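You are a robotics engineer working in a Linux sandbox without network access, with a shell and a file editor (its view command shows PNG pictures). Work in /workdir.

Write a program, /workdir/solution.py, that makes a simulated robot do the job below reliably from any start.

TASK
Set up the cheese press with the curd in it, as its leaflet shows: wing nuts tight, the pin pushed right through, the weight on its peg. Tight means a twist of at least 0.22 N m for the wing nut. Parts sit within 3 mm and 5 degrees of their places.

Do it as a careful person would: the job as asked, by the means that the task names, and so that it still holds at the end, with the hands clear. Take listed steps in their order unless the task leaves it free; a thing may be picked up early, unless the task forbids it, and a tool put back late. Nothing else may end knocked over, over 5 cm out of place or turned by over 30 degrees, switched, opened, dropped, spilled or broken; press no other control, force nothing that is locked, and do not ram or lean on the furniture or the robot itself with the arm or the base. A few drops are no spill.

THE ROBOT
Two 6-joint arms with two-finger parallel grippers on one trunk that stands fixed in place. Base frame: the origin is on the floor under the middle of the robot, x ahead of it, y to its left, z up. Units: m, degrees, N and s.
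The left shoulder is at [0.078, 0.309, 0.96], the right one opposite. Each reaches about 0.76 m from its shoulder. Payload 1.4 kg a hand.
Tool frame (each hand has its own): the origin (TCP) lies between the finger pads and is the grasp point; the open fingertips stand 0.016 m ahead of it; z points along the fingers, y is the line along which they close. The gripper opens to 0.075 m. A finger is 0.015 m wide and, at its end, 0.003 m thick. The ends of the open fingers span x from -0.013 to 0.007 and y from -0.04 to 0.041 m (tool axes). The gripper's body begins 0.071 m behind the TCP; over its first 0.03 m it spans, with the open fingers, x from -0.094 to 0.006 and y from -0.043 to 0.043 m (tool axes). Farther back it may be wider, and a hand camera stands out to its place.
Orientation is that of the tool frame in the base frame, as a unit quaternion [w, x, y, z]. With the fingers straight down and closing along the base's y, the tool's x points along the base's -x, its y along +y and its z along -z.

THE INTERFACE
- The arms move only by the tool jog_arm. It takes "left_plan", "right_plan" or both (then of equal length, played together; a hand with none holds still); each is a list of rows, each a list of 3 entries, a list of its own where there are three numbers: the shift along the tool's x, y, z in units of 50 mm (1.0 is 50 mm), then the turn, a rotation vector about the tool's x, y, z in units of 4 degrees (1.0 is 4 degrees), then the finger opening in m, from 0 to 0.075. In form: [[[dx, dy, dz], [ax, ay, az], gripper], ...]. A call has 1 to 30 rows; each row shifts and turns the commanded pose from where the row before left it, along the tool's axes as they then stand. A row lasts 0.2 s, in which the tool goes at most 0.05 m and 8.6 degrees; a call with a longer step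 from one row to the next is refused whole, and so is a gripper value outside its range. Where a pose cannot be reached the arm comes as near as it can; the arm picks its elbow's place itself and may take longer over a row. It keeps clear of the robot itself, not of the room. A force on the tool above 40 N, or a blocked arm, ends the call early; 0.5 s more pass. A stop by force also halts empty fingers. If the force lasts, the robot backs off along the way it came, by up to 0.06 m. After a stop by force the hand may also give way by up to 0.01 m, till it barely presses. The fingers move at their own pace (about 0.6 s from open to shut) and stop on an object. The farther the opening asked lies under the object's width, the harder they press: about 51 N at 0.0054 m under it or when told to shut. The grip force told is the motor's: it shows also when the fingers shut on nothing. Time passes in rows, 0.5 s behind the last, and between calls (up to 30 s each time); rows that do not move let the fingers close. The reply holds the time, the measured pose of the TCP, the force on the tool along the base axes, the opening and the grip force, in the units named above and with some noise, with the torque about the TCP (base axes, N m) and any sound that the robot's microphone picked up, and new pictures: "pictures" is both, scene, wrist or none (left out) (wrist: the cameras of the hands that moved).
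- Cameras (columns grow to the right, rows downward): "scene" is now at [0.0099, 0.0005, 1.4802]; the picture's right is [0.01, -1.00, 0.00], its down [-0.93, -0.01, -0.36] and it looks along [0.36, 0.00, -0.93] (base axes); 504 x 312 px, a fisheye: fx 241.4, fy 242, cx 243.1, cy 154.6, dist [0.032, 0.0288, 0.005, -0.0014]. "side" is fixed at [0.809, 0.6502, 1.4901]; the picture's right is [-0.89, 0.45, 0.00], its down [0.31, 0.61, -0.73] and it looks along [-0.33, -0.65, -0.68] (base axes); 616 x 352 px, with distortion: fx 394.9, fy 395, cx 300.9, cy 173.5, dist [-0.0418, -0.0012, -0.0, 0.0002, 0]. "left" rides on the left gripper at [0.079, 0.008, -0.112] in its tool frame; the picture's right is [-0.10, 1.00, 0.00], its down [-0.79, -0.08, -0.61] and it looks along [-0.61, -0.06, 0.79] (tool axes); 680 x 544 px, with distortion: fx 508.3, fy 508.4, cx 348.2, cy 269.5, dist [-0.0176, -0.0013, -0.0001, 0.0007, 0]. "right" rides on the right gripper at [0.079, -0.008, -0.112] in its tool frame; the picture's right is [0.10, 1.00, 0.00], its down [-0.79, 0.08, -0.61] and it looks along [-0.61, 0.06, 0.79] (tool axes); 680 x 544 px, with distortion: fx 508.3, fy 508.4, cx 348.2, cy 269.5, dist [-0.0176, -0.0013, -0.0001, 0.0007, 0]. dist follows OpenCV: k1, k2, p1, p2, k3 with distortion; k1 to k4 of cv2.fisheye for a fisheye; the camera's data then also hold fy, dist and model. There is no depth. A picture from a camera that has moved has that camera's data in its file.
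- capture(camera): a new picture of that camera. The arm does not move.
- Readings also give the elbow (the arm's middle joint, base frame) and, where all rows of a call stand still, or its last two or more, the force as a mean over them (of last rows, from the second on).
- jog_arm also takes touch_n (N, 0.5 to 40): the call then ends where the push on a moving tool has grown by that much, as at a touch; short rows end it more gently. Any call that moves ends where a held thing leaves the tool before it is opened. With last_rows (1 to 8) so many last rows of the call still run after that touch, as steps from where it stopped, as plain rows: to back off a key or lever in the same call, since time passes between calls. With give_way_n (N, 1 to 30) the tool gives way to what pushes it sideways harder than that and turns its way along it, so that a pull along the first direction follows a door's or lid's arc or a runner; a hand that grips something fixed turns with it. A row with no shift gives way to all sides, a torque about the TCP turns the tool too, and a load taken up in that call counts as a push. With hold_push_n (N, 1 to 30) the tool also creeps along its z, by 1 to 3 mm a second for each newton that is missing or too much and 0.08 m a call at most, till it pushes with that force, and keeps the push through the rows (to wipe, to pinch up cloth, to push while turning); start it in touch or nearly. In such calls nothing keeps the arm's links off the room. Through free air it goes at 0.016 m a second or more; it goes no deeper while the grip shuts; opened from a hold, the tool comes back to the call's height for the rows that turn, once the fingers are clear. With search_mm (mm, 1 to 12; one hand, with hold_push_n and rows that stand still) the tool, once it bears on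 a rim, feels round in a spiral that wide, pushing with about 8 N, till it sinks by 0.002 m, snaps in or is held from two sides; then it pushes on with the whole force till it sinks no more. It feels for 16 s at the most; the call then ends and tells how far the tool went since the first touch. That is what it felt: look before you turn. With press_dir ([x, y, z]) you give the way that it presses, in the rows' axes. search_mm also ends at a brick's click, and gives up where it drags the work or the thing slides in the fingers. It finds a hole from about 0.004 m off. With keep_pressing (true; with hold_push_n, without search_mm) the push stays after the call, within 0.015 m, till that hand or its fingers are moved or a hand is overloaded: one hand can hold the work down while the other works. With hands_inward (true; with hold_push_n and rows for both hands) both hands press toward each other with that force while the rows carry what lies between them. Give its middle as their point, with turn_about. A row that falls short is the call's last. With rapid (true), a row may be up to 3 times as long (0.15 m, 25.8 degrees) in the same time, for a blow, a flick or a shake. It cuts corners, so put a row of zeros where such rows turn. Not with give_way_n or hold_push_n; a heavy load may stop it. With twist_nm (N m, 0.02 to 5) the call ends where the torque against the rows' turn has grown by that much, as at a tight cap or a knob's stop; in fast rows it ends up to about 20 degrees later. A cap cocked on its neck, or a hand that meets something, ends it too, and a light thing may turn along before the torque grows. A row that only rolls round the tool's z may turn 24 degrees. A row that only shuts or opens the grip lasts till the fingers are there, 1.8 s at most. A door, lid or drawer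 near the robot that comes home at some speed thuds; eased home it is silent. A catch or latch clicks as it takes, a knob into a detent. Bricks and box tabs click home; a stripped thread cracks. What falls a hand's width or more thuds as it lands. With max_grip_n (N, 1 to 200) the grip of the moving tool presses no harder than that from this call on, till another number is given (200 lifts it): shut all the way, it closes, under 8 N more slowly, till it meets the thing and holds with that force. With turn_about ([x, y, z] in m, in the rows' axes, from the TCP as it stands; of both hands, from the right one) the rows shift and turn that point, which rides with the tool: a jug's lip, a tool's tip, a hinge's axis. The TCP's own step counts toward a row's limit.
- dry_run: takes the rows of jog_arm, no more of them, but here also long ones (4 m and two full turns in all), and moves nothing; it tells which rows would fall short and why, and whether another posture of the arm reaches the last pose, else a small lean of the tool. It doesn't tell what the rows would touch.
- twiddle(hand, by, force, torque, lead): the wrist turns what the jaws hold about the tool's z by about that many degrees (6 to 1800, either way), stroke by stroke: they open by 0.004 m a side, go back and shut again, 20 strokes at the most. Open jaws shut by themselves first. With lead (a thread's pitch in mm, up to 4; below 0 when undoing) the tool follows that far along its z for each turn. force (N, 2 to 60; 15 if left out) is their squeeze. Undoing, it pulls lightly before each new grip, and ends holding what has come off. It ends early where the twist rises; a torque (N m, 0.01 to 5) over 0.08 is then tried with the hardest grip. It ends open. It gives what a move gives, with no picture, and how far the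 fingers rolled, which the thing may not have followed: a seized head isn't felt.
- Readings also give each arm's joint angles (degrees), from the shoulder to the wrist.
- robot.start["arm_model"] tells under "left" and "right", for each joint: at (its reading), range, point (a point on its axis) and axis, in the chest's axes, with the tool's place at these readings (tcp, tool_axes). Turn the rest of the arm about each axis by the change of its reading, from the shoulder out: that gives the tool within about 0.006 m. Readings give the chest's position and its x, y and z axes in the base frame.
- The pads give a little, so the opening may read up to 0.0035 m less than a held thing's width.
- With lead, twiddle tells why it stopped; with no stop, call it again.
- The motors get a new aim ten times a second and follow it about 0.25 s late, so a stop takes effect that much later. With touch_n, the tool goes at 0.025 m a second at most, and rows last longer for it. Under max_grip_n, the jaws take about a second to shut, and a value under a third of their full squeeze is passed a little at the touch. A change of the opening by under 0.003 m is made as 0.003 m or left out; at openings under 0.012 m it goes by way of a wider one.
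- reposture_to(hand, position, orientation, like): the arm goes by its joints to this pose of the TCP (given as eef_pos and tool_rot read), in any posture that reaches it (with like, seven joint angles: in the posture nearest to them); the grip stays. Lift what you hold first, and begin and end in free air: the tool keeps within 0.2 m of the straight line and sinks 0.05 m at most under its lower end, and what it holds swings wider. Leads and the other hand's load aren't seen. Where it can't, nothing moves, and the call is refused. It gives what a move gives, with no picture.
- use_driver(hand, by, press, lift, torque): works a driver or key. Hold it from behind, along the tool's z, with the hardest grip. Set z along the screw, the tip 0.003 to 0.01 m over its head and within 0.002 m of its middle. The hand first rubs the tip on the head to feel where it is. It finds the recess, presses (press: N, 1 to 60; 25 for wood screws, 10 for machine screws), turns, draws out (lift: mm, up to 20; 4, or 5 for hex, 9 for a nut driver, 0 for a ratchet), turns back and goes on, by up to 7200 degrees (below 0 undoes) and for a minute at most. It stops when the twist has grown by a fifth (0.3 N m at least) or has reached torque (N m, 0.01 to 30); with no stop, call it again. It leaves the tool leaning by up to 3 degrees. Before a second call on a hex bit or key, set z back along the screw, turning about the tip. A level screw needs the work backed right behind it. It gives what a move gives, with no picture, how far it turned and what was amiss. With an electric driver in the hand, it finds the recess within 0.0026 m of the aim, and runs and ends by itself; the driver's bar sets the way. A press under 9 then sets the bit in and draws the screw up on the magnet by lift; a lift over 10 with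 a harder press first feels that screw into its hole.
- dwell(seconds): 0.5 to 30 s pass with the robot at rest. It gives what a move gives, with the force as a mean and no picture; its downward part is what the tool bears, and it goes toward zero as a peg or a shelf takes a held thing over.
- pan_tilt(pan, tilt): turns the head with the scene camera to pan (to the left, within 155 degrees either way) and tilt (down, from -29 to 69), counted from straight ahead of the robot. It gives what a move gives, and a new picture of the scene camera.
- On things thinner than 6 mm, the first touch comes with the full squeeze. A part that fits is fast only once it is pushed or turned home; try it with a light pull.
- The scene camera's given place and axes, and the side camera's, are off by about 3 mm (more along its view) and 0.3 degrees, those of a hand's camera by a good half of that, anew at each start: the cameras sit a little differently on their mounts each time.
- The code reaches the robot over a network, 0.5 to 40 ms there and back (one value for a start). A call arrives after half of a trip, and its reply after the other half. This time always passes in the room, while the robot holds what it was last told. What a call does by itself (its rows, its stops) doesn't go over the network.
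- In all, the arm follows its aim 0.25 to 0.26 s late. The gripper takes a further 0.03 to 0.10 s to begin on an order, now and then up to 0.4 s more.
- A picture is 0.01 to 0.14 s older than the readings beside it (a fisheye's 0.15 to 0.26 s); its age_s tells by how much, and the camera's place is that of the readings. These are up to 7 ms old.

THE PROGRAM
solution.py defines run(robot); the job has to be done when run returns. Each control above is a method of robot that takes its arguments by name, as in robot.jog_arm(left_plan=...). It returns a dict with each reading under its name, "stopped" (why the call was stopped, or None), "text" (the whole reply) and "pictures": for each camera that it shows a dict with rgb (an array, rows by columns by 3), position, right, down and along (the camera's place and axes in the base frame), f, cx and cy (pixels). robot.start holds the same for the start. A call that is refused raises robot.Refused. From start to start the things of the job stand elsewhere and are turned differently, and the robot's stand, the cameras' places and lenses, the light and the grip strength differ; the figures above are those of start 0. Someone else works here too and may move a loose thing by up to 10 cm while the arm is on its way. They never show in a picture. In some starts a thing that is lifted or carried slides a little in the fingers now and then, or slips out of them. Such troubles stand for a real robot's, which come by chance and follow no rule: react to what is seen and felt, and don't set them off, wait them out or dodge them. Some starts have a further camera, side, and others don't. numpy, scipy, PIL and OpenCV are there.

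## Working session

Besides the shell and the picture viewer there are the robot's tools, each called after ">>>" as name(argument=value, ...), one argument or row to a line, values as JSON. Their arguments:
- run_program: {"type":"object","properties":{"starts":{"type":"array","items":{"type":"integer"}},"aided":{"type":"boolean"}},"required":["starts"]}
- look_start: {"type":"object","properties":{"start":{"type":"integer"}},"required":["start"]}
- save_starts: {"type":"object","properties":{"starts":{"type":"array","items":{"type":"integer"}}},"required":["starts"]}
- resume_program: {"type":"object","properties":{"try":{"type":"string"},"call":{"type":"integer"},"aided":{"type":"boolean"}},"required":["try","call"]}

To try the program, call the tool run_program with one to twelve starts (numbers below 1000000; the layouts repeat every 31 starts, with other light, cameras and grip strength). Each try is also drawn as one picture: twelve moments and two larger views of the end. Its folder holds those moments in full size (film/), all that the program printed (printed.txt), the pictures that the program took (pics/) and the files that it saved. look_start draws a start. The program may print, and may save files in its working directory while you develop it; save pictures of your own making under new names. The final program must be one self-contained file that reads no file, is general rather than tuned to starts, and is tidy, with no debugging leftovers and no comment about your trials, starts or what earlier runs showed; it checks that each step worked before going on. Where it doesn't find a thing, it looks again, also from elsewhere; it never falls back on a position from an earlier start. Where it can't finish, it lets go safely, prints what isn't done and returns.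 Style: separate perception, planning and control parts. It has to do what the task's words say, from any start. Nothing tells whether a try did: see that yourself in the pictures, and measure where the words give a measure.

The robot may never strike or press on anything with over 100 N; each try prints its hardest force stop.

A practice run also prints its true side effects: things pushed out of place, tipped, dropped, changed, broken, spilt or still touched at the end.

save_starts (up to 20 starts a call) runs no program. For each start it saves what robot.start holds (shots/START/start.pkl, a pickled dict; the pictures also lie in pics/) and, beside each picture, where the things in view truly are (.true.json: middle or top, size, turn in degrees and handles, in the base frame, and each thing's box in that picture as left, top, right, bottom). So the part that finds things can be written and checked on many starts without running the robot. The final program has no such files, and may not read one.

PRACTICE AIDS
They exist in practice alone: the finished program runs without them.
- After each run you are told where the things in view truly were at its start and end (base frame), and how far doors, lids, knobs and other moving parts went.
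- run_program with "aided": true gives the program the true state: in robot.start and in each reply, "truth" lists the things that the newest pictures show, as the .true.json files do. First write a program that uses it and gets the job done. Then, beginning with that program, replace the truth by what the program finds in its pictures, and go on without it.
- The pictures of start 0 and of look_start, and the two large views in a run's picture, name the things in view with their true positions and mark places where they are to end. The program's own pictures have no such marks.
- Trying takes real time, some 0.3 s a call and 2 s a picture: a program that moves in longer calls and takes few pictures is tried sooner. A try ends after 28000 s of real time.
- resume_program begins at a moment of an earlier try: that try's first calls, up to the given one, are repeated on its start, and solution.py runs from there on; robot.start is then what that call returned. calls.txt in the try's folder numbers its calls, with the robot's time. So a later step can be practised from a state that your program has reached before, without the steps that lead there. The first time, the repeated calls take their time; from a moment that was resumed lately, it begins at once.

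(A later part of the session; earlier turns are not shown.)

View /workdir/tmp/a.png

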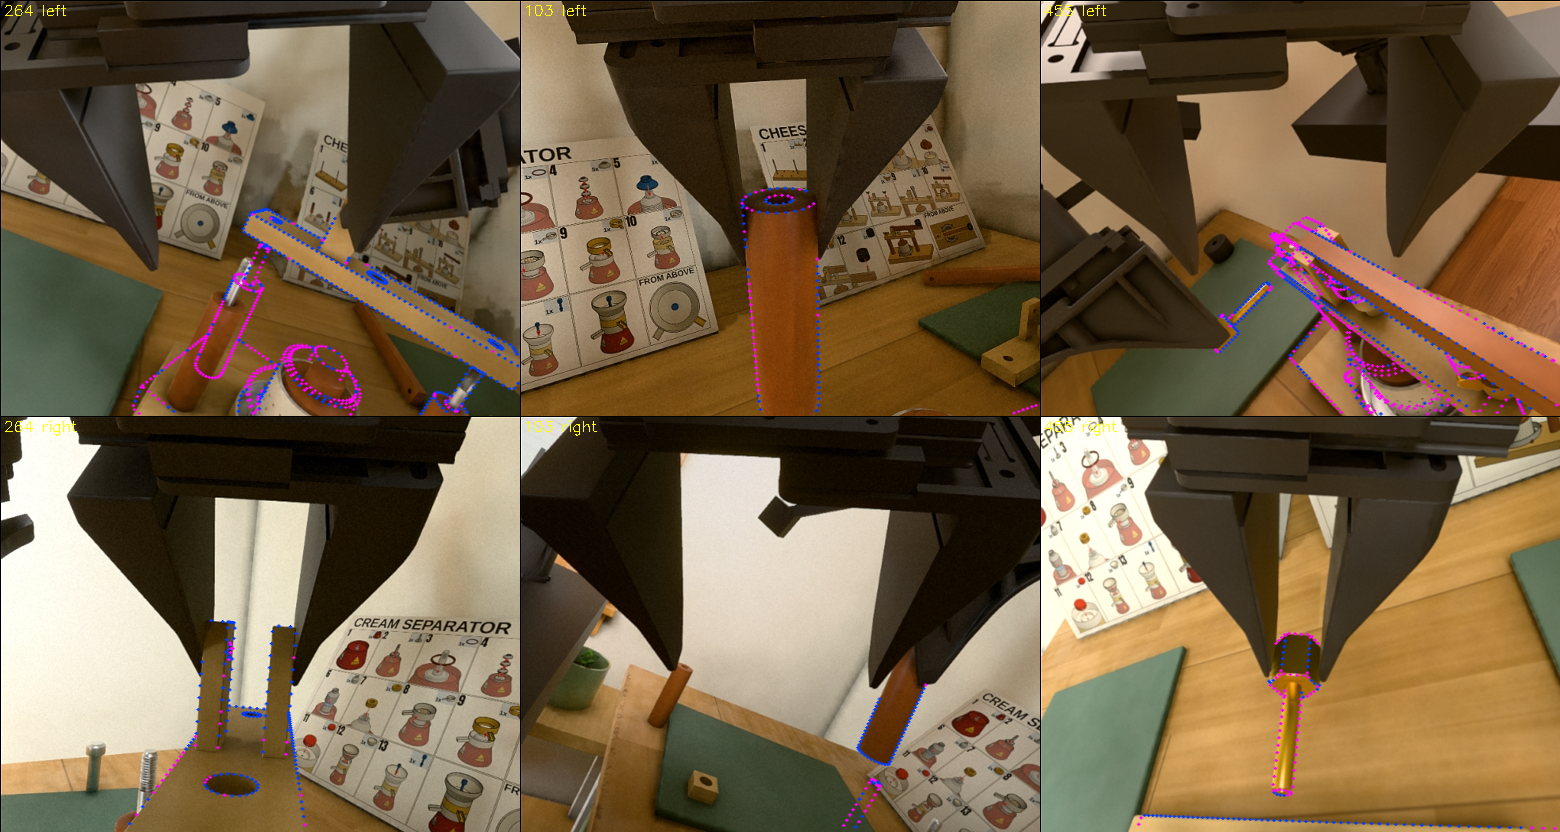

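```bash
cd /workdir; export OMP_NUM_THREADS=1 OPENBLAS_NUM_THREADS=1; ls runs/050_start47 | grep -v pkl; cat > tmp/m1.py <<'E'
import sys; sys.path.insert(0,'/workdir/dev')
from hlib import *
import re
TRUE = {31: (434, -127, -73), 34: (429, 64, 47), 35: (393, 22, -133), 39: (401, 43, -110), 46: (388, 19, -128), 47: (386, -24, 86), 58: (380, -142, -125)}
for s in map(int, sys.argv[1:]):
    d = f'/workdir/runs/050_start{s}'; last = None; out = {}
    for n, kind in re.findall(r' v(\d+) (\w+) fit \S+/\S+ lift', open(d + '/printed.txt').read()):
        if len(out.setdefault(kind, [])) >= 3: continue
        sc, views, free, seen, _ = undump(f'{d}/v{int(n):03d}.pkl'); m = matches_of(views, sc.press(), sc.things, 3); P = sc.all('base')[0].pose()
        out[kind].append(f'{support(m):.2f}/{sum(x.weights.sum() for x in m):.0f}')
        if len(out[kind]) == 3: out[kind].append(str((np.r_[P[:2, 3] / MM, np.arctan2(P[1, 0], P[0, 0]) / DEG] - TRUE[s]).round().astype(int).tolist()).replace(' ', ''))
    print(s, ' | '.join(k + ' ' + ' '.join(v) for k, v in out.items()))
E
python tmp/m1.py 31 34 35 39 > tmp/o1.txt & python tmp/m1.py 46 47 58; wait; cat tmp/o1.txt
```

```text
calls.txt
film
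film.png
pics
printed.txt
solution.py
46 dish 0.33/278 0.32/266 0.30/272 [-2,1,1] | mould 0.73/502 0.72/480 0.73/486 [0,0,0] | curd 0.79/624 0.79/608 0.79/618 [1,1,0] | follower 0.76/661 0.78/636 0.76/637 [0,0,0]
47 dish 0.49/290 0.49/287 0.49/269 [1,2,-1] | mould 0.71/410 0.71/417 0.70/412 [0,1,-1] | curd 0.73/640 0.73/635 0.73/605 [2,1,-1] | follower 0.76/583 0.77/576 0.76/578 [2,3,-1] | pillar 0.79/184 0.78/189 0.79/189 [4,3,0] | bridge 0.76/403 0.76/376 0.77/391 [3,2,-1] | nut 0.77/917 0.77/887 0.77/892 [4,3,-1] | plunger 0.70/684 0.69/686 0.67/673 [3,1,-1] | lever 0.72/313 0.70/298 0.68/294 [5,2,-1] | pin 0.50/579 0.49/579 0.45/636 [-1,-11,-1]
58 dish 0.73/319 0.74/331 0.73/326 [7,7,-1] | mould 0.73/415 0.71/430 0.73/428 [3,3,0] | curd 0.73/615 0.73/595 0.74/615 [3,3,-1] | follower 0.76/772 0.77/772 0.76/768 [3,3,-1]
31 dish 0.74/287 0.75/284 0.74/284 [4,-6,-1] | mould 0.61/389 0.62/412 0.64/390 [5,-4,-2] | curd 0.67/533 0.66/532 0.71/513 [2,-1,0] | follower 0.76/724 0.76/711 0.76/688 [2,0,0] | pillar 0.78/383 0.79/368 0.79/375 [2,-1,0]
34 dish 0.69/290 0.67/257 0.64/258 [1,2,0] | mould 0.72/515 0.73/486 0.73/522 [1,3,0] | curd 0.74/601 0.75/595 0.74/605 [0,2,0] | follower 0.74/604 0.74/585 0.75/573 [0,3,0] | pillar 0.71/578 0.72/573 0.73/573 [0,1,0]
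35 dish 0.78/281 0.77/273 0.75/266 [-2,0,0] | mould 0.72/458 0.73/451 0.71/448 [-1,2,0] | curd 0.76/671 0.75/679 0.75/687 [-1,0,0] | follower 0.76/610 0.76/593 0.75/611 [-1,0,0]
39 dish 0.72/360 0.73/353 0.72/351 [1,-1,0] | mould 0.73/511 0.71/524 0.72/521 [2,0,0] | curd 0.72/595 0.72/607 0.72/609 [2,1,0] | follower 0.77/652 0.76/656 0.76/653 [2,0,0] | pillar 0.79/405 0.79/420 0.78/419 [2,-1,1] | bridge 0.27/331 0.27/318 0.25/311 [17,-9,-15]
```

```bash
cd /workdir; export OMP_NUM_THREADS=1 OPENBLAS_NUM_THREADS=1; cat > lg <<'E'
#!/bin/bash
# lg RUN FROM TO [grep -vE pattern]
f=$(ls -d /workdir/runs/$1*| tail -1); f=$( [ -f $f/log.txt ] && echo $f/log.txt || echo $f/printed.txt )
awk -v a=$2 -v b=$3 '$1>=a && $1<=b' $f | grep -vE "${4:-stroke|stops so far}" | tr -s ' ' | sed -E 's/\[ /[/g; s/ \]/]/g' | cut -c1-${W:-150}
E
chmod +x lg; ./lg 050_start34 250 300; echo; ./lg 050_start39 272 290; echo; ./lg 050_start46 212 230;echo; ./lg 050_start47 183 246; echo; ./lg 050_start31 570 585; grep -E 'dish fit .*/.* lift' runs/050_start4[67]/printed.txt | cut -c1-60 | awk 'NR%6==2'
```

```text
250 v21 dish fit 0.48/0.75 moved [-0.1 -0. 0.4]
250 inspect dish True at [659.9 462.8 759.2] yaw -0.2 tilt 10.1
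250 plan dish left pinch 3 cost 10.0 tilt 29 -> stage
256 v22 dish fit 0.62 moved [-1.7 -1.2 -1.2]
258 v23 dish fit 0.61 moved [0.1 0.2 -0.4]
261 v24 dish fit 0.59 moved [0.8 -1.1 0.1]
261 reach True miss [-0.7 -0.8 -0.7]
263 grip left gap 0.4 force 49.6
265 v25 catch dish 0.24 moved [-0.2 1.8 1.9]
265 !! While fitting the dish: the dish is not in the hand as it should be.
265 v26 catch dish 0.27 moved [-2. 1.4 1.4]
279 v27 base fit 0.71/0.70 moved [0. -0. -0.]
279 inspect base True at [427.6 67.5 819.5] yaw 46.8 tilt 0.0

275 v27 dish fit 0.67 moved [0.9 0.1 -0.6]
278 v28 dish fit 0.69 moved [-0.6 1.3 -0.5]
280 v29 dish fit 0.68 moved [-0.3 -0.5 0.3]
283 v30 dish fit 0.65 moved [0. 0.2 0.4]
283 reach True miss [-0.2 0. 0.]
285 grip left gap 1.4 force 26.1
287 v31 catch dish 0.29 moved [1.7 2.3 -0.7]
287 !! While fitting the dish: the dish is not in the hand as it should be.
287 v32 catch dish 0.40 moved [-0.7 1.5 1.9]

216 v18 dish fit 0.75 moved [-0.4 0.3 -0.2]
219 v19 dish fit 0.71 moved [0.2 -0.7 0.1]
221 v20 dish fit 0.65 moved [-0.2 -0.3 0.]
221 reach True miss [-1.3 0.3 0.2]
224 grip left gap 2.9 force 26.5
226 v21 catch dish 0.33 moved [1.3 -5.4 6.7]
226 !! While fitting the dish: the dish does not reach its place as it is held.
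226 v22 catch dish 0.37 moved [-0.1 -0.1 -0.1]

185 v11 dish fit 0.59 moved [-2.6 -1.5 0.1]
188 v12 dish fit 0.61 moved [1.1 -0.3 -0.1]
190 v13 dish fit 0.61 moved [0.1 0.2 -0.1]
193 v14 dish fit 0.62 moved [0.2 -0.1 0.1]
195 v15 dish fit 0.59 moved [0.7 -0.4 -0.3]
195 reach True miss [2.5 -0.5 -0.4]
197 grip left gap 2.6 force 23.8
200 v16 catch dish 0.73 moved [-3.8 3.4 -1.]
204 v17 dish fit 0.72 moved [-0. -0. -0.]
218 v18 dish fit 0.83/0.66 moved [1.5 1. -0.3]
218 inspect dish True at [406.2 530.3 750.] yaw 85.5 tilt 0.9
218 plan dish left pinch 0 cost 0.5 tilt 1
222 v19 dish fit 0.76 moved [-1. -0.6 -1.6]
225 v20 dish fit 0.73 moved [0.1 0.3 -0.2]
227 v21 dish fit 0.66 moved [-0.5 -0.2 0.2]
232 v22 dish fit 0.72 moved [0.5 0.3 -0.1]
234 v23 dish fit 0.64 moved [-0.5 -0.6 0.1]
239 v24 dish fit 0.73 moved [0.2 0.3 0.1]
241 v25 dish fit 0.67 moved [-0.2 -0.1 -0.1]
241 reach True miss [-1. 0.9 -0.7]
243 grip left gap 3.0 force 27.1
245 v26 catch dish 0.37 moved [7.9 5. 3.6]
245 !! While fitting the dish: the dish does not reach its place as it is held.
245 v27 catch dish 0.36 moved [-0.3 -0.1 0.6]

570 v123 pillar fit 0.75/0.78 moved [-0.2 -0.1 -0.]
570 inspect pillar True at [310.3 282.6 752.7] yaw -175.7 tilt 90.0
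570 plan pillar left pinch 1 cost 4.0 tilt 30
574 v124 pillar fit 0.81 moved [-0. -0.8 0.]
574 NOTE jog_arm the left forearm leant on something, up to 6 N
576 v125 pillar fit 0.79 moved [-1.5 -0. 0.]
576 NOTE jog_arm the left forearm leant on something, up to 13 N
578 v126 pillar fit 0.76 moved [-2.6 -0.1 -0.1]
578 NOTE jog_arm the left forearm leant on something, up to 11 N
581 NOTE jog_arm the left forearm leant on something, up to 16 N | stopped in row 8 (left hand): the arm was blocked; the commanded pose is now the me
583 !! While fitting the pillar: a move was stopped: stopped in row 8 (left hand): the arm was blocked; the commanded pose is now the measured one.
runs/050_start46/printed.txt:294   v35 dish fit 0.44/0.41 li
runs/050_start46/printed.txt:321   v52 dish fit 0.63/0.26 li
runs/050_start47/printed.txt:324   v42 dish fit 0.63/0.44 li
```

```bash
cd /workdir; export OMP_NUM_THREADS=1 OPENBLAS_NUM_THREADS=1; python - <<'E'
import re
s=open('dev/hv.py').read()
s=s.replace("""    for a in sys.argv[2:]:
        n,_,half=a.partition(':'); sc,views,free,seen,_r=get(sys.argv[1],n); t=free[-1]""","""    for a in sys.argv[1:]:
        if '_start' in a: run=a; continue
        n,_,half=a.partition(':'); sc,views,free,seen,_r=get(run,n); t=free[-1]""")
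open('dev/hv.py','w').write(s)
E
S=390 N=4 python dev/hv.py 050_start34 24:w 25:w 050_start39 30:w 31:w 050_start46 20:w 21:w 35:w 050_start47 25:w 26:w 42:w; grep -c 'leant' runs/050*/printed.txt; grep -h NOTE runs/050*/printed.txt | grep -v 'stops so far' | cut -c1-150
```

```text
runs/050_start31/printed.txt:4
runs/050_start33/printed.txt:0
runs/050_start34/printed.txt:0
runs/050_start35/printed.txt:0
runs/050_start39/printed.txt:0
runs/050_start46/printed.txt:0
runs/050_start47/printed.txt:3
runs/050_start58/printed.txt:0
110   NOTE jog_arm stopped in row 11 (left hand): the held thing left the tool; the commanded pose is now the measured one
574   NOTE jog_arm the left forearm leant on something, up to 6 N
576   NOTE jog_arm the left forearm leant on something, up to 13 N
578   NOTE jog_arm the left forearm leant on something, up to 11 N
581   NOTE jog_arm the left forearm leant on something, up to 16 N | stopped in row 8 (left hand): the arm was blocked; the commanded pose is now the 
144   NOTE jog_arm stopped in row 10 (right hand): the held thing left the tool; the commanded pose is now the measured one
728   NOTE jog_arm left hand out of reach, approached as far as the arm can: row 15 (row 15: the arm would meet the robot's body; short by 0.01 m and 
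767   NOTE jog_arm right hand out of reach, approached as far as the arm can: row 12 (row 12: the arm would meet the robot's body; short by 0.009 m an
774   NOTE jog_arm right hand out of reach, approached as far as the arm can: row 11 (row 11: the arm would meet the robot's body; short by 0.01 m and
1282   NOTE jog_arm left hand out of reach, approached as far as the arm can: row 10 (row 10: the arm would meet the robot's body; short by 0.003 m an
178   NOTE jog_arm stopped in row 15 (left hand): the held thing left the tool; the commanded pose is now the measured one
147   NOTE jog_arm the right forearm leant on something, up to 45 N
149   NOTE jog_arm the right forearm leant on something, up to 9 N
149   NOTE jog_arm the right forearm leant on something, up to 5 N
1180   NOTE jog_arm stopped in row 27 (right hand): the held thing left the tool; the commanded pose is now the measured one
1253   NOTE jog_arm stopped in row 7 (right hand): the torque grew by the amount asked; the commanded pose is now the measured one
2058   NOTE jog_arm stopped in row 23 (right hand): the held thing left the tool; the commanded pose is now the measured one
116   NOTE jog_arm stopped in row 25 (left hand): the held thing left the tool; the commanded pose is now the measured one
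```

View /workdir/tmp/a.png

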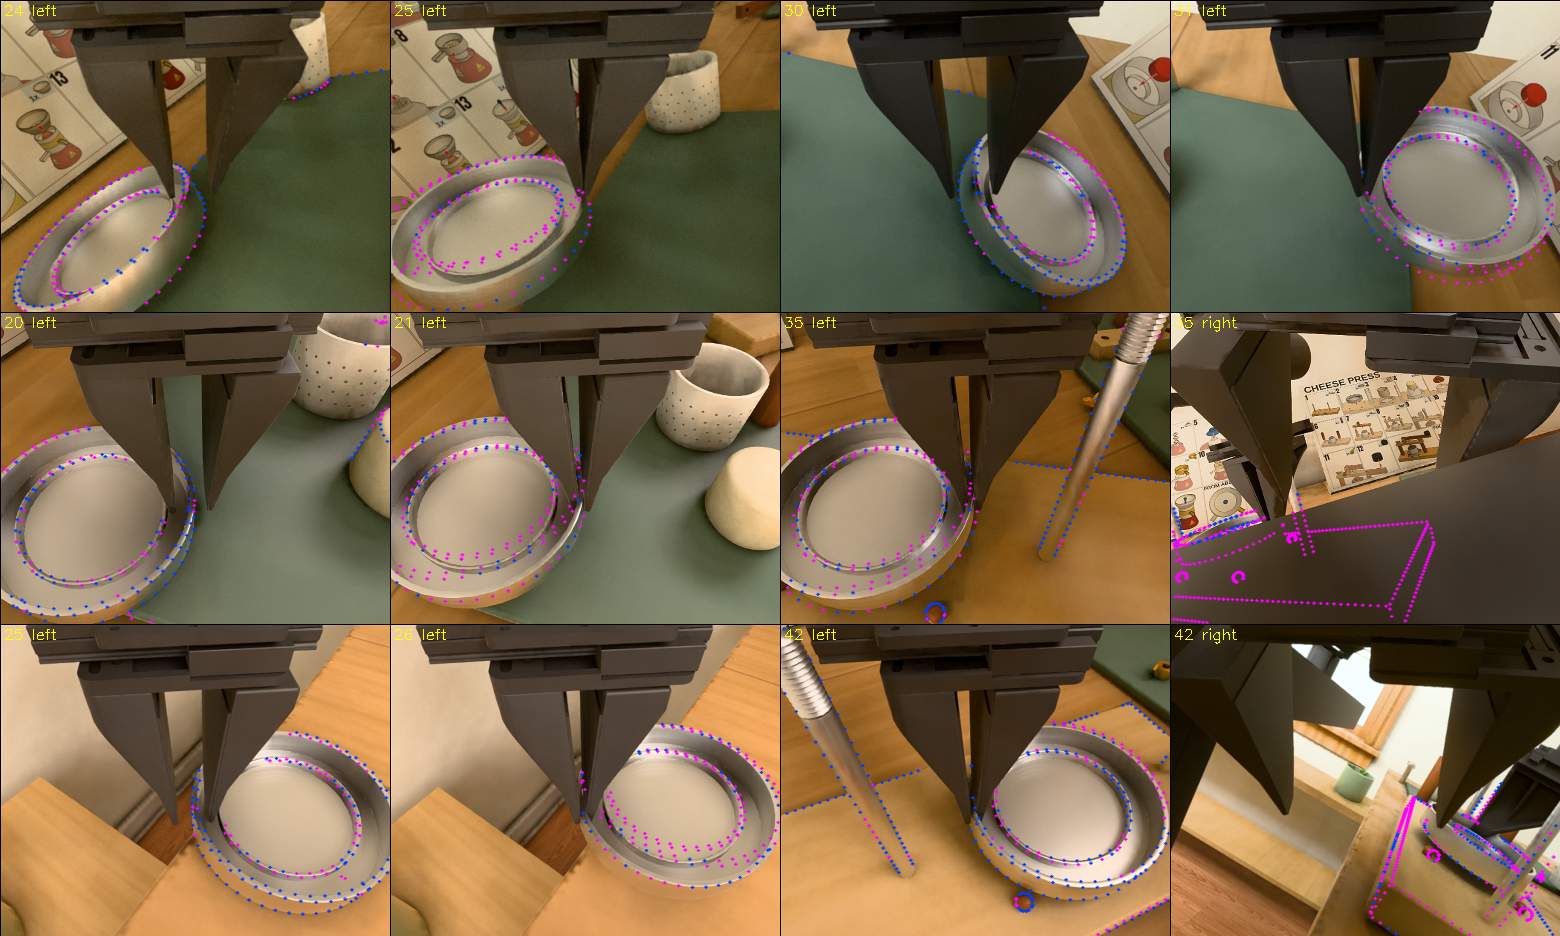

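```bash
cd /workdir; export OMP_NUM_THREADS=1 OPENBLAS_NUM_THREADS=1; sed -n 1,97p src/15_chain.py | grep -n "def balls" -A24; cat > tmp/m2.py <<'E'
import sys; sys.path.insert(0,'/workdir/dev')
from hv import *
for r, n in [('050_start46', 35), ('050_start31', 124), ('050_start31', 126), ('050_start47', 42)]:
    sc, views, free, seen, _ = get(r, n); v = views[-1]; p = v.postures[v.camera.parent]
    print(r, n, 'joints', p.joints() / DEG, 'cam', v.pose()[:3, 3] / MM, v.pose()[:3, 2].round(2).tolist(), 'near', sc.table.near); c, rad = p.limb.chain.balls(p.joints()[None]); print((c[0] / MM).round().astype(int).tolist())
E
python tmp/m2.py; ./lg 050_start47 99 152; ls runs/050_start47/film | head -3; python -c "
import cv2, numpy as np, glob
a=cv2.imread('start0/pics/000_side.png'); fs=sorted(glob.glob('runs/050_start47/film/*')); b=cv2.imread(fs[0]); print(b.shape, len(fs))
a=cv2.resize(a,None,fx=1.4,fy=1.4); b=cv2.resize(b,(int(b.shape[1]*a.shape[0]/b.shape[0]),a.shape[0])); cv2.imwrite('tmp/a.png',np.hstack([a,b]))"
```

```text
71:    def balls(self, joints):
72-        """Centres and radii of balls that cover the forearm and the wrist."""
73-        elbow, pitch = self.points[2:4]
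74-        wrist = carry(self.rest_pose, self.wrist_in_tool)
75-        cover = [(2, elbow + (pitch - elbow) * t, 0.045) for t in np.linspace(0, 1, 6)]
76-        cover += [(3, wrist + self.axes[4] * 0.06, 0.045), (3, (wrist + pitch) / 2 + self.axes[4] * 0.04, 0.04)]
77-        links = self.links(joints)
78-        centres = [carry(links[..., link, :, :], centre) for link, centre, _ in cover]
79-        return np.stack(centres, axis=-2), np.array([radius for _, _, radius in cover])
80-
81-    def knots(self, joints):
82-        """The same with balls that cover the hand and its camera."""
83-        centres, radii = self.balls(joints)
84-        on_hand = carry(self.tool(joints), HAND_BALLS[:, :3])
85-        return np.concatenate([centres, on_hand], axis=-2), np.r_[radii, HAND_BALLS[:, 3]]
86-
87-    def apart(self, joints, other, other_joints):
88-        """The gap to another arm, by posture of this arm and of that one."""
89-        (own, radii), (others, other_radii) = self.knots(joints), other.knots(other_joints)
90-        gaps = cdist(own.reshape(-1, 3), others.reshape(-1, 3)).reshape(own.shape[:2] + others.shape[:2])
91-        return np.min(gaps - radii[:, None, None] - other_radii, axis=(1, 3))
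92-
93-    def spare(self, joints):
94-        """The least angle left to a joint's end; the elbow stays bent."""
95-        room = np.minimum(joints - self.limits[:, 0], self.limits[:, 1] - joints).min(axis=-1)
050_start46 35 joints [ 69.69  -0.58 143.9   18.23 130.3   88.53] cam [ 94.6  -30.47 871.21] [0.97, -0.21, -0.15] near 0.25
[[59, -280, 1219], [73, -244, 1187], [87, -208, 1156], [102, -171, 1124], [116, -135, 1092], [131, -99, 1060], [121, -131, 970], [123, -124, 1012]]
050_start31 124 joints [ 0.45 53.97 82.49 73.02 86.93  4.94] cam [333.9  291.46 933.88] [0.15, -0.05, -0.99] near 0.29800000000000004
[[290, 297, 1121], [333, 296, 1094], [376, 296, 1067], [419, 296, 1041], [461, 295, 1014], [504, 295, 987], [521, 295, 893], [521, 295, 935]]
050_start31 126 joints [ 0.57 52.39 90.62 59.5  86.85  4.9 ] cam [320.43 291.13 895.9 ] [0.27, -0.05, -0.96] near 0.29800000000000004
[[286, 296, 1127], [325, 296, 1095], [365, 295, 1064], [404, 295, 1032], [443, 295, 1001], [483, 295, 969], [511, 295, 878], [506, 294, 920]]
050_start47 42 joints [ 11.29  -0.19 165.74 -15.16  51.71 -82.42] cam [ 278.25 -310.68  838.26] [-0.05, 0.98, -0.2] near 0.29800000000000004
[[60, -286, 1229], [84, -281, 1185], [108, -277, 1140], [131, -272, 1096], [155, -268, 1052], [179, -263, 1007], [165, -267, 913], [163, -267, 955]]
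99 == CK 2base call 41 cpu 46
99 drag right rod -124 way [-130. 0. -0.] cost 7.3 z 60 from [450.7 -37.1] 109.2 to [380.7 -30.6] 81.0
102 v1 base fit 0.69 moved [-1.9 -1.2 0.]
105 v2 base fit 0.69 moved [-0.6 -0. 0.]
107 v3 base fit 0.68 moved [-0.2 -0.1 0.]
107 reach True miss [0.8 1. -0.8]
110 grip right gap 7.8 force 23.0
130 v4 base fit 0.72/0.72 moved [-0.4 0. -0.]
130 inspect base True at [366.6 -32.7 819.4] yaw 81.7 tilt 0.0
130 drag right rod -124 way [18.3 8.1 -0.] cost 6.9 z 60 from [366.6 -32.7] 81.7 to [376.8 -23.6] 85.5
137 v5 base fit 0.74 moved [-0. 1. 0.]
139 v6 base fit 0.74 moved [0. -0.3 0.]
142 v7 base fit 0.75 moved [0.2 0.1 -0.]
144 v8 base fit 0.72 moved [-1.5 1.1 -0.]
144 reach True miss [1.5 -0.5 -0.2]
147 grip right gap 7.8 force 23.3
147 NOTE jog_arm the right forearm leant on something, up to 45 N
149 NOTE jog_arm the right forearm leant on something, up to 9 N
149 NOTE jog_arm the right forearm leant on something, up to 5 N
00_0s.png
01_48s.png
02_153s.png
(400, 640, 3) 12
```

View /workdir/tmp/a.png

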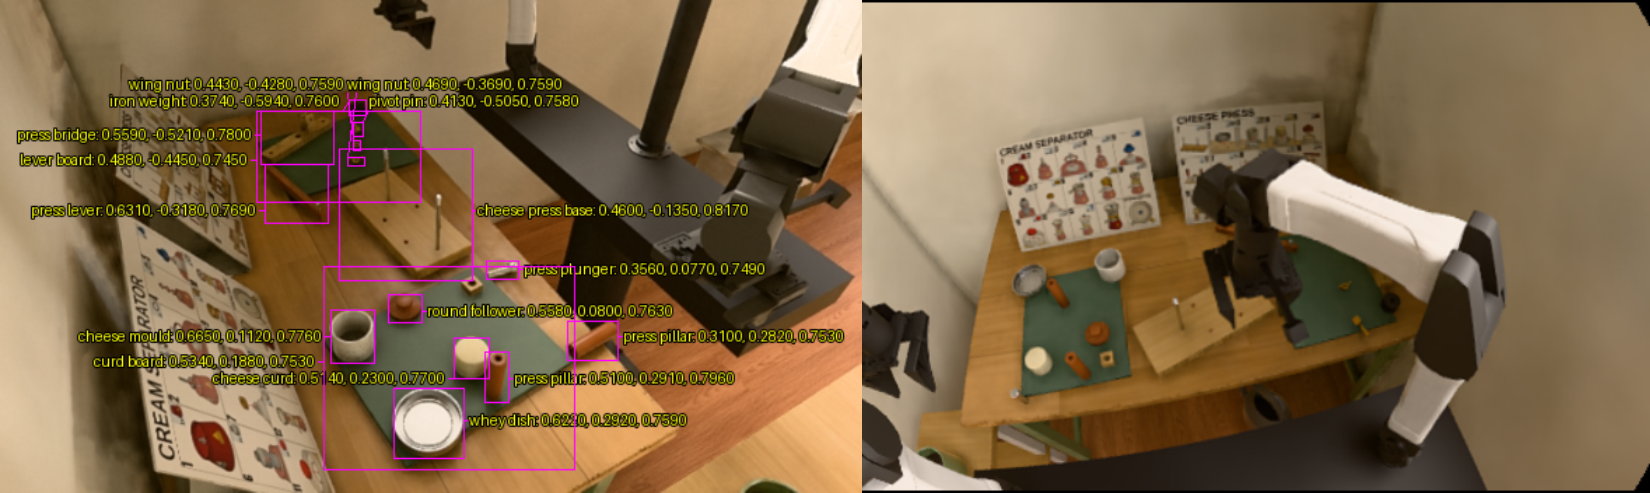

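```bash
cd /workdir; export OMP_NUM_THREADS=1 OPENBLAS_NUM_THREADS=1; cat > tmp/m2.py <<'E'
import sys; sys.path.insert(0,'/workdir/dev')
from hv import *
import json
def ray(js, u, v):
    K = np.array([[js['f'], 0, js['cx']], [0, js.get('fy', js['f']), js['cy']], [0, 0, 1]]); p = np.float64([[[u, v]]])
    x, y = (cv2.fisheye.undistortPoints(p, K, np.array(js['dist'])) if js.get('model') == 'fisheye' else cv2.undistortPoints(p, K, np.array(js['dist'])))[0, 0]
    return np.array(js['position']), x * np.array(js['right']) + y * np.array(js['down']) + js['along']
js = json.load(open('start0/pics/000_side.json'))
for z in (0.88, 0.893):
    print(z, [((o + d * (z - o[2]) / d[2]) / MM).round().tolist() for o, d in (ray(js, u / 1.4, v / 1.4) for u, v in [(465, 80), (743, 318), (853, 276), (650, 148), (635, 140), (668, 140)])])
o, d = ray(js, 737 / 1.4, 355 / 1.4); print([((o + d * (z - o[2]) / d[2]) / MM).round().tolist() for z in (0.8, 0.82, 0.84)])
for r, n in [('050_start47', 8)]:
    sc, views, free, seen, _ = get(r, n); v = views[-1]; p = v.postures[v.camera.parent]
    print('foot', p.limb.chain.foot / MM, 'joints', p.joints() / DEG, 'tool', p.pose()[:3, 3] / MM, p.pose()[:3, :3].T.round(2).tolist(), 'cam', v.pose()[:3, 3] / MM); c, rad = p.limb.chain.balls(p.joints()[None]); print((c[0] / MM).round().astype(int).tolist())
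    print([(t.kind, int(np.min(t.shape.distance(carry(inverse(t.pose()), c[0])) - rad) / MM), int(t.shape.distance(carry(inverse(t.pose()) @ p.pose(), hand_probes(0.03))).min() / MM)) for t in sc.things])
    P = carry(p.pose(), hand_probes(0.03)); print(P[np.argmin(sc.room_distance(P))] / MM, sc.room_distance(c[0]) / MM)
E
python tmp/m2.py; ./lg 050_start47 144 156 xx; grep -n "" runs/050_start47/calls.txt | awk '$2>143 && $2<153' | cut -c1-200
```

```text
0.88 [[166.0, -386.0, 880.0], [175.0, 418.0, 880.0], [-51.0, 442.0, 880.0], [-19.0, 30.0, 880.0], [-12.0, -6.0, 880.0], [-74.0, 25.0, 880.0]]
0.893 [[179.0, -364.0, 893.0], [189.0, 423.0, 893.0], [-33.0, 446.0, 893.0], [-1.0, 43.0, 893.0], [5.0, 8.0, 893.0], [-55.0, 38.0, 893.0]]
[[160.0, 434.0, 800.0], [179.0, 440.0, 820.0], [198.0, 446.0, 840.0]]
foot [  60.1 -299.9  919. ] joints [ 44.07  40.23 106.13  46.23 117.46 -65.47] tool [ 348.92 -153.19  803.45] [[0.33, -0.8, 0.51], [-0.92, -0.38, 0.0], [0.19, -0.47, -0.86]] cam [ 360.45 -159.69  942.76]
[[179, -157, 1167], [206, -131, 1133], [233, -106, 1099], [260, -80, 1065], [287, -54, 1031], [314, -29, 997], [261, -81, 937], [280, -61, 969]]
[('board', 142, 43), ('board', 173, 160), ('dish', 497, 475), ('mould', 354, 323), ('curd', 372, 353), ('lever', 314, 224), ('bridge', 388, 302), ('follower', 301, 245), ('pillar', 382, 377), ('pillar', 262, 255), ('weight', 373, 280), ('pin', 304, 186), ('nut', 302, 205), ('holder', 185, 175), ('nut', 170, 89), ('plunger', 408, 401), ('base', 73, 10)]
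[ 365.98 -152.11  788.06] [426.92 392.91 358.9  324.89 290.88 256.87 197.4  229.28]
144 stroke 0 miss [0.2 -0.6 0.2]
144 v8 base fit 0.72 moved [-1.5 1.1 -0.]
144 reach True miss [1.5 -0.5 -0.2]
147 grip right gap 7.8 force 23.3
147 NOTE jog_arm the right forearm leant on something, up to 45 N
149 NOTE jog_arm the right forearm leant on something, up to 9 N
149 NOTE jog_arm the right forearm leant on something, up to 5 N
64:64 144.1 s jog_arm
65:65 144.1 s capture
66:66 147.1 s jog_arm
67:67 148.6 s jog_arm
68:68 149.4 s jog_arm
69:69 150.7 s jog_arm
70:70 152.9 s jog_arm
```

```bash
cd /workdir; export OMP_NUM_THREADS=1 OPENBLAS_NUM_THREADS=1; RAW=1 S=500 N=1 python dev/hv.py 050_start47 8:w; python -c "
import cv2, numpy as np
a=cv2.imread('tmp/a.png'); b=cv2.imread('runs/050_start47/film/02_153s.png'); b=cv2.resize(b[100:360,200:560],None,fx=400/260,fy=400/260); cv2.imwrite('tmp/a.png',np.hstack([a,b]))"; grep -l leant runs/*/printed.txt | tr '\n' ' '
```

```text
runs/050_start31/printed.txt runs/050_start47/printed.txt 
```

View /workdir/tmp/a.png

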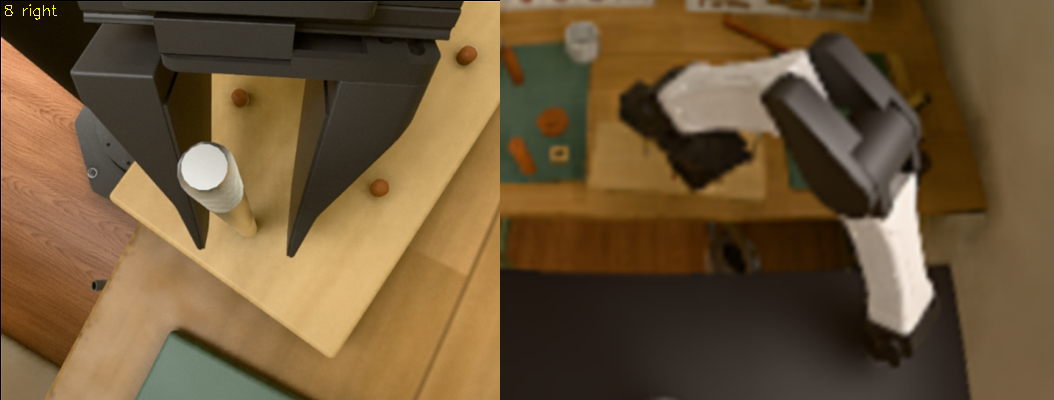

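```bash
cd /workdir; export OMP_NUM_THREADS=1 OPENBLAS_NUM_THREADS=1; sed -n 1,30p src/15_chain.py; python - <<'E'
import sys; sys.path.insert(0,'/workdir/dev')
from hv import *
sc, views, *_ = get('050_start47', 8)
for h, l in sc.limbs.items(): c = l.chain; print(h, c.axes[4].round(2).tolist(), c.points[3] / MM, carry(c.rest_pose, c.wrist_in_tool) / MM, c.rest_pose[:3, 3] / MM, c.axes[3].round(2).tolist())
E
sed -n 135,304p src/24_search.py
```

```text
class Chain:
    """Kinematics of one arm: a swivel, three parallel joints, a sideways joint and a roll.

    stand tells how the whole arm is displaced from where the robot reckons it to be.
    """

    JOINTS = [0, 1, 3, 4, 5, 6]

    def __init__(self, start, hand, stand=pose_of):
        self.stand = stand
        model, chest = start["arm_model"][hand], np.array(start["chest position"])
        self.rest = np.array(model["at"])[self.JOINTS] * DEG
        self.limits = np.array(model["range"])[self.JOINTS] * DEG
        self.points = np.array(model["point"])[self.JOINTS] + chest
        self.axes = unit(np.array(model["axis"])[self.JOINTS])
        self.rest_pose = pose_of(Rotation.from_matrix(np.array(model["tool_axes"]).T).as_matrix(), model["tcp"] + chest)
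        self.foot = self.points[0]
        wrist = self.points[4] + self.axes[4] * ((self.points[5] - self.points[4]) @ self.axes[4])
        self.wrist_in_tool = carry(inverse(self.rest_pose), wrist)
        self.outward = np.cross(self.axes[1], Z)
        self.bends = np.array([self.flat(p, self.outward) for p in (*self.points[1:4], wrist)])

    def flat(self, point, outward):
        """A point of the arm's plane as a complex number: outward + i * up."""
        return np.sum((point - self.foot) * outward, axis=-1) + 1j * point[..., 2]

    def links(self, joints):
        """How each link has moved from its rest pose."""
        moves = turn(self.axes * (joints - self.rest)[..., None], self.points)
left [0.83, 0.55, -0.0] [ 305.7  463.2 1258.6] [ 305.56  463.12 1184.57] [ 260.4  463.8 1018.6] [-0.55, 0.83, 0.0]
right [-0.86, -0.51, 0.01] [ 352.7 -127.2 1231.8] [ 352.32 -127.36 1157.75] [ 306.3 -126.8  992. ] [-0.51, 0.86, 0.0]
                if len(kept) < (3 if number else 6) and len(near) < 2 and all(unlike(kind, pose, o) for o in near):
                    kept.append(pose)
            poses += kept
        return poses

    def pattern(self, shape, rest):
        """Places inside a resting shape and round it, and how much the evidence at each counts."""
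        span = spaced(*both(shape.reach + 0.008), max(0.004, shape.reach / 12))
        probes = grid(span, span, self.LEVELS)
        local = carry(inverse(rest), probes)
        gaps = np.min([s.distance(local) for s in shape.solids if s.stuff == shape.stuff], axis=0)
        if shape.shiny:
            gaps[shape.distance(carry(inverse(rest), probes + 0.014 * Z)) < 0] = 1
        inner, outer = (at_most(probes[pick], 60)[0]
                        for pick in (gaps < MM, (shape.distance(local) > 0.005) & (gaps < 0.012)))
        return np.vstack([inner, outer]), np.repeat([1 / len(inner), -0.6 / len(outer)], [len(inner), len(outer)])

    def gather(self, volume, seeds, probes):
        offsets = np.round(probes[:, :2] / self.CELL).astype(int)
        rows, columns = (at[:, None] + by for at, by in zip(self.slots(self.cells[seeds]), offsets.T))
        levels = np.searchsorted(self.LEVELS, probes[:, 2] - MM)
        return volume[rows.clip(0, self.size[0] - 1), columns.clip(0, self.size[1] - 1), levels]

    def best_sheets(self, shape, pose, count):
        areas = [s.colour_score(shape, (inverse(s.view.pose()) @ pose)[None], 30)[1] for s in self.sheets]
        return [self.sheets[i] for i in np.argsort(areas)[::-1][:count] if areas[i] > 0]

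    def score(self, shape, poses, sheets):
        """How well each pose fits, and what a perfect fit of the first would give."""
        scores, full = np.zeros(len(poses)), 1
        for sheet in sheets:
            part, most = sheet.scores(shape, inverse(sheet.view.pose()) @ poses)
            scores, full = scores + part, full + most
        return scores, full

    def polish(self, kind, pose, rounds):
        shape = SHAPES[kind]
        sheets, middle = self.best_sheets(shape, pose, 5), carry(pose, shape.middle)
        swing, flat = min(16, 0.65 / shape.reach), 0.001 if kind in FLAT else 1
        stretch = pose[:3, :3] * (1 + 9 * np.ptp(shape.bounds, axis=0)) @ pose[:3, :3].T

        def moved(steps):
            turns = steps[..., 3:] - (kind in ROUND) * (steps[..., 3:] @ pose[:3, 2])[..., None] * pose[:3, 2]
            return shift(steps[..., :3] @ stretch) @ turn(turns, middle) @ pose

        spread = spread_of([3, 3, 3 * flat], [swing * flat, swing * flat, swing])
        return moved(climb(lambda steps, _: self.score(shape, moved(steps), sheets)[0], spread, self.scene.rng, rounds))

    def likelihood(self, kind, pose):
        """Parts mostly stand upright, and none floats."""
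        corners = carry(pose, SHAPES[kind].corners)
        gap = np.min(corners[:, 2] - self.scene.ground(corners[:, :2]))
        upright = -spin(pose @ symmetries(kind), RESTS[kind][0])[:, 2].min()
        posture = np.interp(upright, [-0.8, -0.4, 0.4, 0.8], [0.7, 0.88, 0.88, 1])
        return posture * np.interp(abs(gap), [0.004, 0.015], [1, 0.6])

    def laid_flat(self, kind, pose):
        """The same place, but in the nearest rest on what is under it."""
        shape = SHAPES[kind]
        downs = np.vstack([spin(pose @ symmetries(kind), unit(down)) for down in RESTS[kind]])
        middle = carry(pose, shape.middle)
        level = turn(align(downs[np.argmin(downs[:, 2])], -Z), middle) @ pose
        corners = carry(level, shape.corners)
        return shift(Z * (self.scene.ground(middle[None, :2])[0] - corners[:, 2].min())) @ level

    def rough_fit(self, kind, pose):
        (score,), full = self.score(SHAPES[kind], pose[None], self.sheets)
        return score / (full + 500) * self.likelihood(kind, pose)

    def fitted(self, kind, pose, spread):
        """A thing fitted to the edges near a pose, and how well it fits, from nought to about one."""
        thing = Thing(kind, pose, spread)
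        views = [sheet.view for sheet in self.best_sheets(thing.shape, pose, 6)]
        adjust(views, [thing], [thing.error], reaches=(6, 3))
        edges = support(matches_of(views, [thing], self.scene.things, 3)) * self.likelihood(kind, thing.pose())
        return thing, 0.7 * edges + 0.3 * self.rough_fit(kind, thing.pose())

    def best_of(self, kind, poses):
        found = [(None, 0)]
        for pose in poses:
            if kind not in FLAT:
                found.append(self.fitted(kind, pose, FREE))
            thing, fit = self.fitted(kind, pose if kind in FLAT else self.laid_flat(kind, pose), LEVEL)
            found.append((thing, fit + 0.02))
        return max(found, key=lambda entry: entry[1])

    def find(self, kind):
        """The best fitting thing of a kind, and how well it fits."""
        guesses = sorted(self.guesses(kind), key=lambda pose: -self.rough_fit(kind, pose))[:10]
        poses = sorted((self.polish(kind, pose, 3) for pose in guesses), key=lambda pose: -self.rough_fit(kind, pose))
        best = self.best_of(kind, [self.polish(kind, pose, 5) for pose in poses[:4]])
        if best[0]:
            axes = {"nut": [X, -X], "base": [Z], "bridge": [Z], "lever": [X, Y, Z]}.get(kind, [X])
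            axes = [] if kind in EITHER_END + ("board", "holder") else axes
            middle = SHAPES[kind].solids[0].corners.mean(axis=0)
            others = [best[0].pose() @ turn(axis * (90 if kind == "nut" else 180) * DEG, middle) for axis in axes]
            best = max(best, self.best_of(kind, others), key=lambda entry: entry[1])
        return best


def unlike(kind, first, second):
    """Whether two poses of a part are more than a small step apart."""
    shape = SHAPES[kind]
    axes = [2] if kind in ROUND or kind == "pin" else [0, 2]
    cosines = np.sum(first[:3, axes] * second[:3, axes], axis=0)
    if kind in EITHER_END + ("board", "holder", "nut"):
        cosines[0] = abs(cosines[0])
    return norm(carry(first, shape.middle) - carry(second, shape.middle)) > 0.016 or cosines.min() < np.cos(35 * DEG)


def calibrate(limb, sheets, boards, rng):
    """Sets an arm's joint offsets so that the boards lie on the green of its pictures."""
    def score(steps, _):
        total = -200 * np.sum(np.square(steps / limb.offsets.spread), axis=1)
        for sheet in sheets:
            tools = shift(-steps @ limb.drift.T) @ limb.chain.tool(sheet.view.postures[limb.hand].joints() + steps)
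            for board in boards:
                total += sheet.colour_score(board.shape, inverse(tools @ limb.camera.local()) @ board.pose(), 400)[0]
        return total

    limb.offsets.value = limb.offsets.value + climb(score, limb.offsets.spread, rng, 11, 120)


class Table:
    """The table top's edges, and the two leaflets that lean at its back; taken as wide until they are seen."""

    WIDTH = 1.2

    def __init__(self):
        self.near, self.left, self.right = 0.1, 0.8, -0.53
        self.leaflets = [shift([0.62, y, TABLE_TOP]) for y in both(0.23)]

    def learn(self, sheet, rng):
        self.sheet, self.rng = sheet, rng
        self.blue = np.log(sheet.view.rgb[..., 2].astype(np.float32) + 8).ravel()
        self.blue[np.isin(sheet.labels, [STUFFS.index("green"), UNKNOWN]).ravel()] = np.nan
        xs = spaced(0.15, 0.45, 0.004)[::-1]
        labels = sheet.labels.ravel()[self.index(grid(xs, spaced(-0.35, 0.35, 0.01), [TABLE_TOP]))]
        floor = np.isin(labels, [STUFFS.index("red"), STUFFS.index("dark")]).reshape(len(xs), -1).mean(axis=1)
        self.near = xs[np.argmax(np.cumsum(0.35 - floor))] + 0.01
        sides = grid(spaced(self.near + 0.04, 0.8, 0.01), [0], [TABLE_TOP])
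        lefts = spaced(0.35, 0.8, 0.003)[:, None, None]
        steps = self.step(sides + Y * lefts, Y) + self.step(sides + Y * (lefts - self.WIDTH), -Y)
        self.left = lefts[np.argmax(steps), 0, 0]
        self.right = self.left - self.WIDTH
        self.leaflets = [self.leaflet(side) for side in (1, -1)]

    def index(self, points):
        return self.sheet.view.lens.index(carry(inverse(self.sheet.view.pose()), points))

    def step(self, points, way):
        """How much paler it is beyond the points than before them, as paper and walls are against wood."""
        rises = [self.blue[self.index(points + way * gap)] - self.blue[self.index(points - way * gap)]
                 for gap in (0.004, 0.008, 0.016)]
        return np.nan_to_num(np.clip(rises, -0.3, 0.8)).sum(axis=(0, -1))

    def leaflet(self, side):
        """The pose of the middle of a leaflet's foot."""
        foot = grid([0], spaced(*both(0.22), 0.012), [0])

        def poses(places):
            return pose_of(rotation(Z * places[..., 2:]), places * [1, 1, 0] + Z * TABLE_TOP)

        def fit(places):
            return self.step(carry(poses(places), foot), X)

        middle = (self.left + self.right) / 2
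        places = grid(spaced(0.58, 0.9, 0.008), middle + side * spaced(0.12, 0.42, 0.03), spaced(*both(0.3), 0.05))
        best = places[np.argmax(fit(places))]
        return poses(best + climb(lambda steps, _: fit(best + steps), [0.004, 0.02, 0.03], self.rng))
```

```bash
cd /workdir; export OMP_NUM_THREADS=1 OPENBLAS_NUM_THREADS=1; W=135 ./lg 050_start31 205 330 'stroke|scrub' | awk 'NR<34'; grep -h 'plan pillar' runs/050_start31/printed.txt; HAND=1 S=390 N=4 python dev/hv.py 050_start31 204:w 50:w
```

```text
214 v21 mould fit 0.62/0.73 moved [-0.2 0.2 -0.]
214 inspect mould True at [665. 112.4 776.] yaw -0.2 tilt 0.0
214 plan mould left pinch 0 cost 1.7 tilt 45
218 v22 mould fit 0.56 moved [-2.1 0.6 0.4]
220 v23 mould fit 0.44 moved [0.2 -0.2 0.8]
220 v24 catch mould 0.41 moved [-0.7 0.5 0.3]
223 v25 mould fit 0.49 moved [1.1 -0.6 -0.5]
225 v26 mould fit 0.41 moved [-2.3 1.5 0.2]
225 v27 catch mould 0.38 moved [-2.9 1.6 0.3]
231 v28 mould fit 0.39 moved [-3.8 2.4 0.8]
231 v29 catch mould 0.37 moved [-6.4 3.4 1.5]
234 v30 mould fit 0.35 moved [0.1 -0.8 0.9]
234 v31 catch mould 0.33 moved [-1.8 1. 0.8]
237 v32 mould fit 0.32 moved [-1.4 0.4 0.4]
237 v33 catch mould 0.32 moved [-3.2 1.8 1.]
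237 reach False miss [0.4 -1.4 -23.9]
249 v34 mould fit 0.54/0.76 moved [0.1 0.1 -0.]
249 inspect mould True at [665.4 112.6 775.9] yaw 0.1 tilt 0.0
249 plan mould left pinch 0 cost 1.7 tilt 45
254 v35 mould fit 0.56 moved [-1.1 0.3 0.]
256 v36 mould fit 0.61 moved [1.3 -0.7 -0.4]
259 v37 mould fit 0.61 moved [0.1 0. 0.]
261 v38 mould fit 0.40 moved [-5.4 2.6 1.5]
261 v39 catch mould 0.39 moved [-3.3 2.1 0.5]
266 v40 mould fit 0.38 moved [-1.6 0.6 0.7]
266 v41 catch mould 0.51 moved [8.7 -4.6 -2.1]
270 v42 mould fit 0.40 moved [-1.2 0.2 1.1]
270 v43 catch mould 0.41 moved [0.1 -0.2 -0.1]
273 v44 mould fit 0.44 moved [0.2 -0.2 0.1]
273 v45 catch mould 0.39 moved [-0.8 -0. 0.1]
276 v46 mould fit 0.36 moved [-1.6 1. -0.4]
276 v47 catch mould 0.46 moved [-1.4 2.1 0.2]
281 v48 mould fit 0.37 moved [-3. 1.5 0.9]
570 plan pillar left pinch 1 cost 4.0 tilt 30
607 plan pillar left pinch 0 cost 4.5 tilt 15
667 plan pillar left pinch 0 cost 0.7 tilt 30
```

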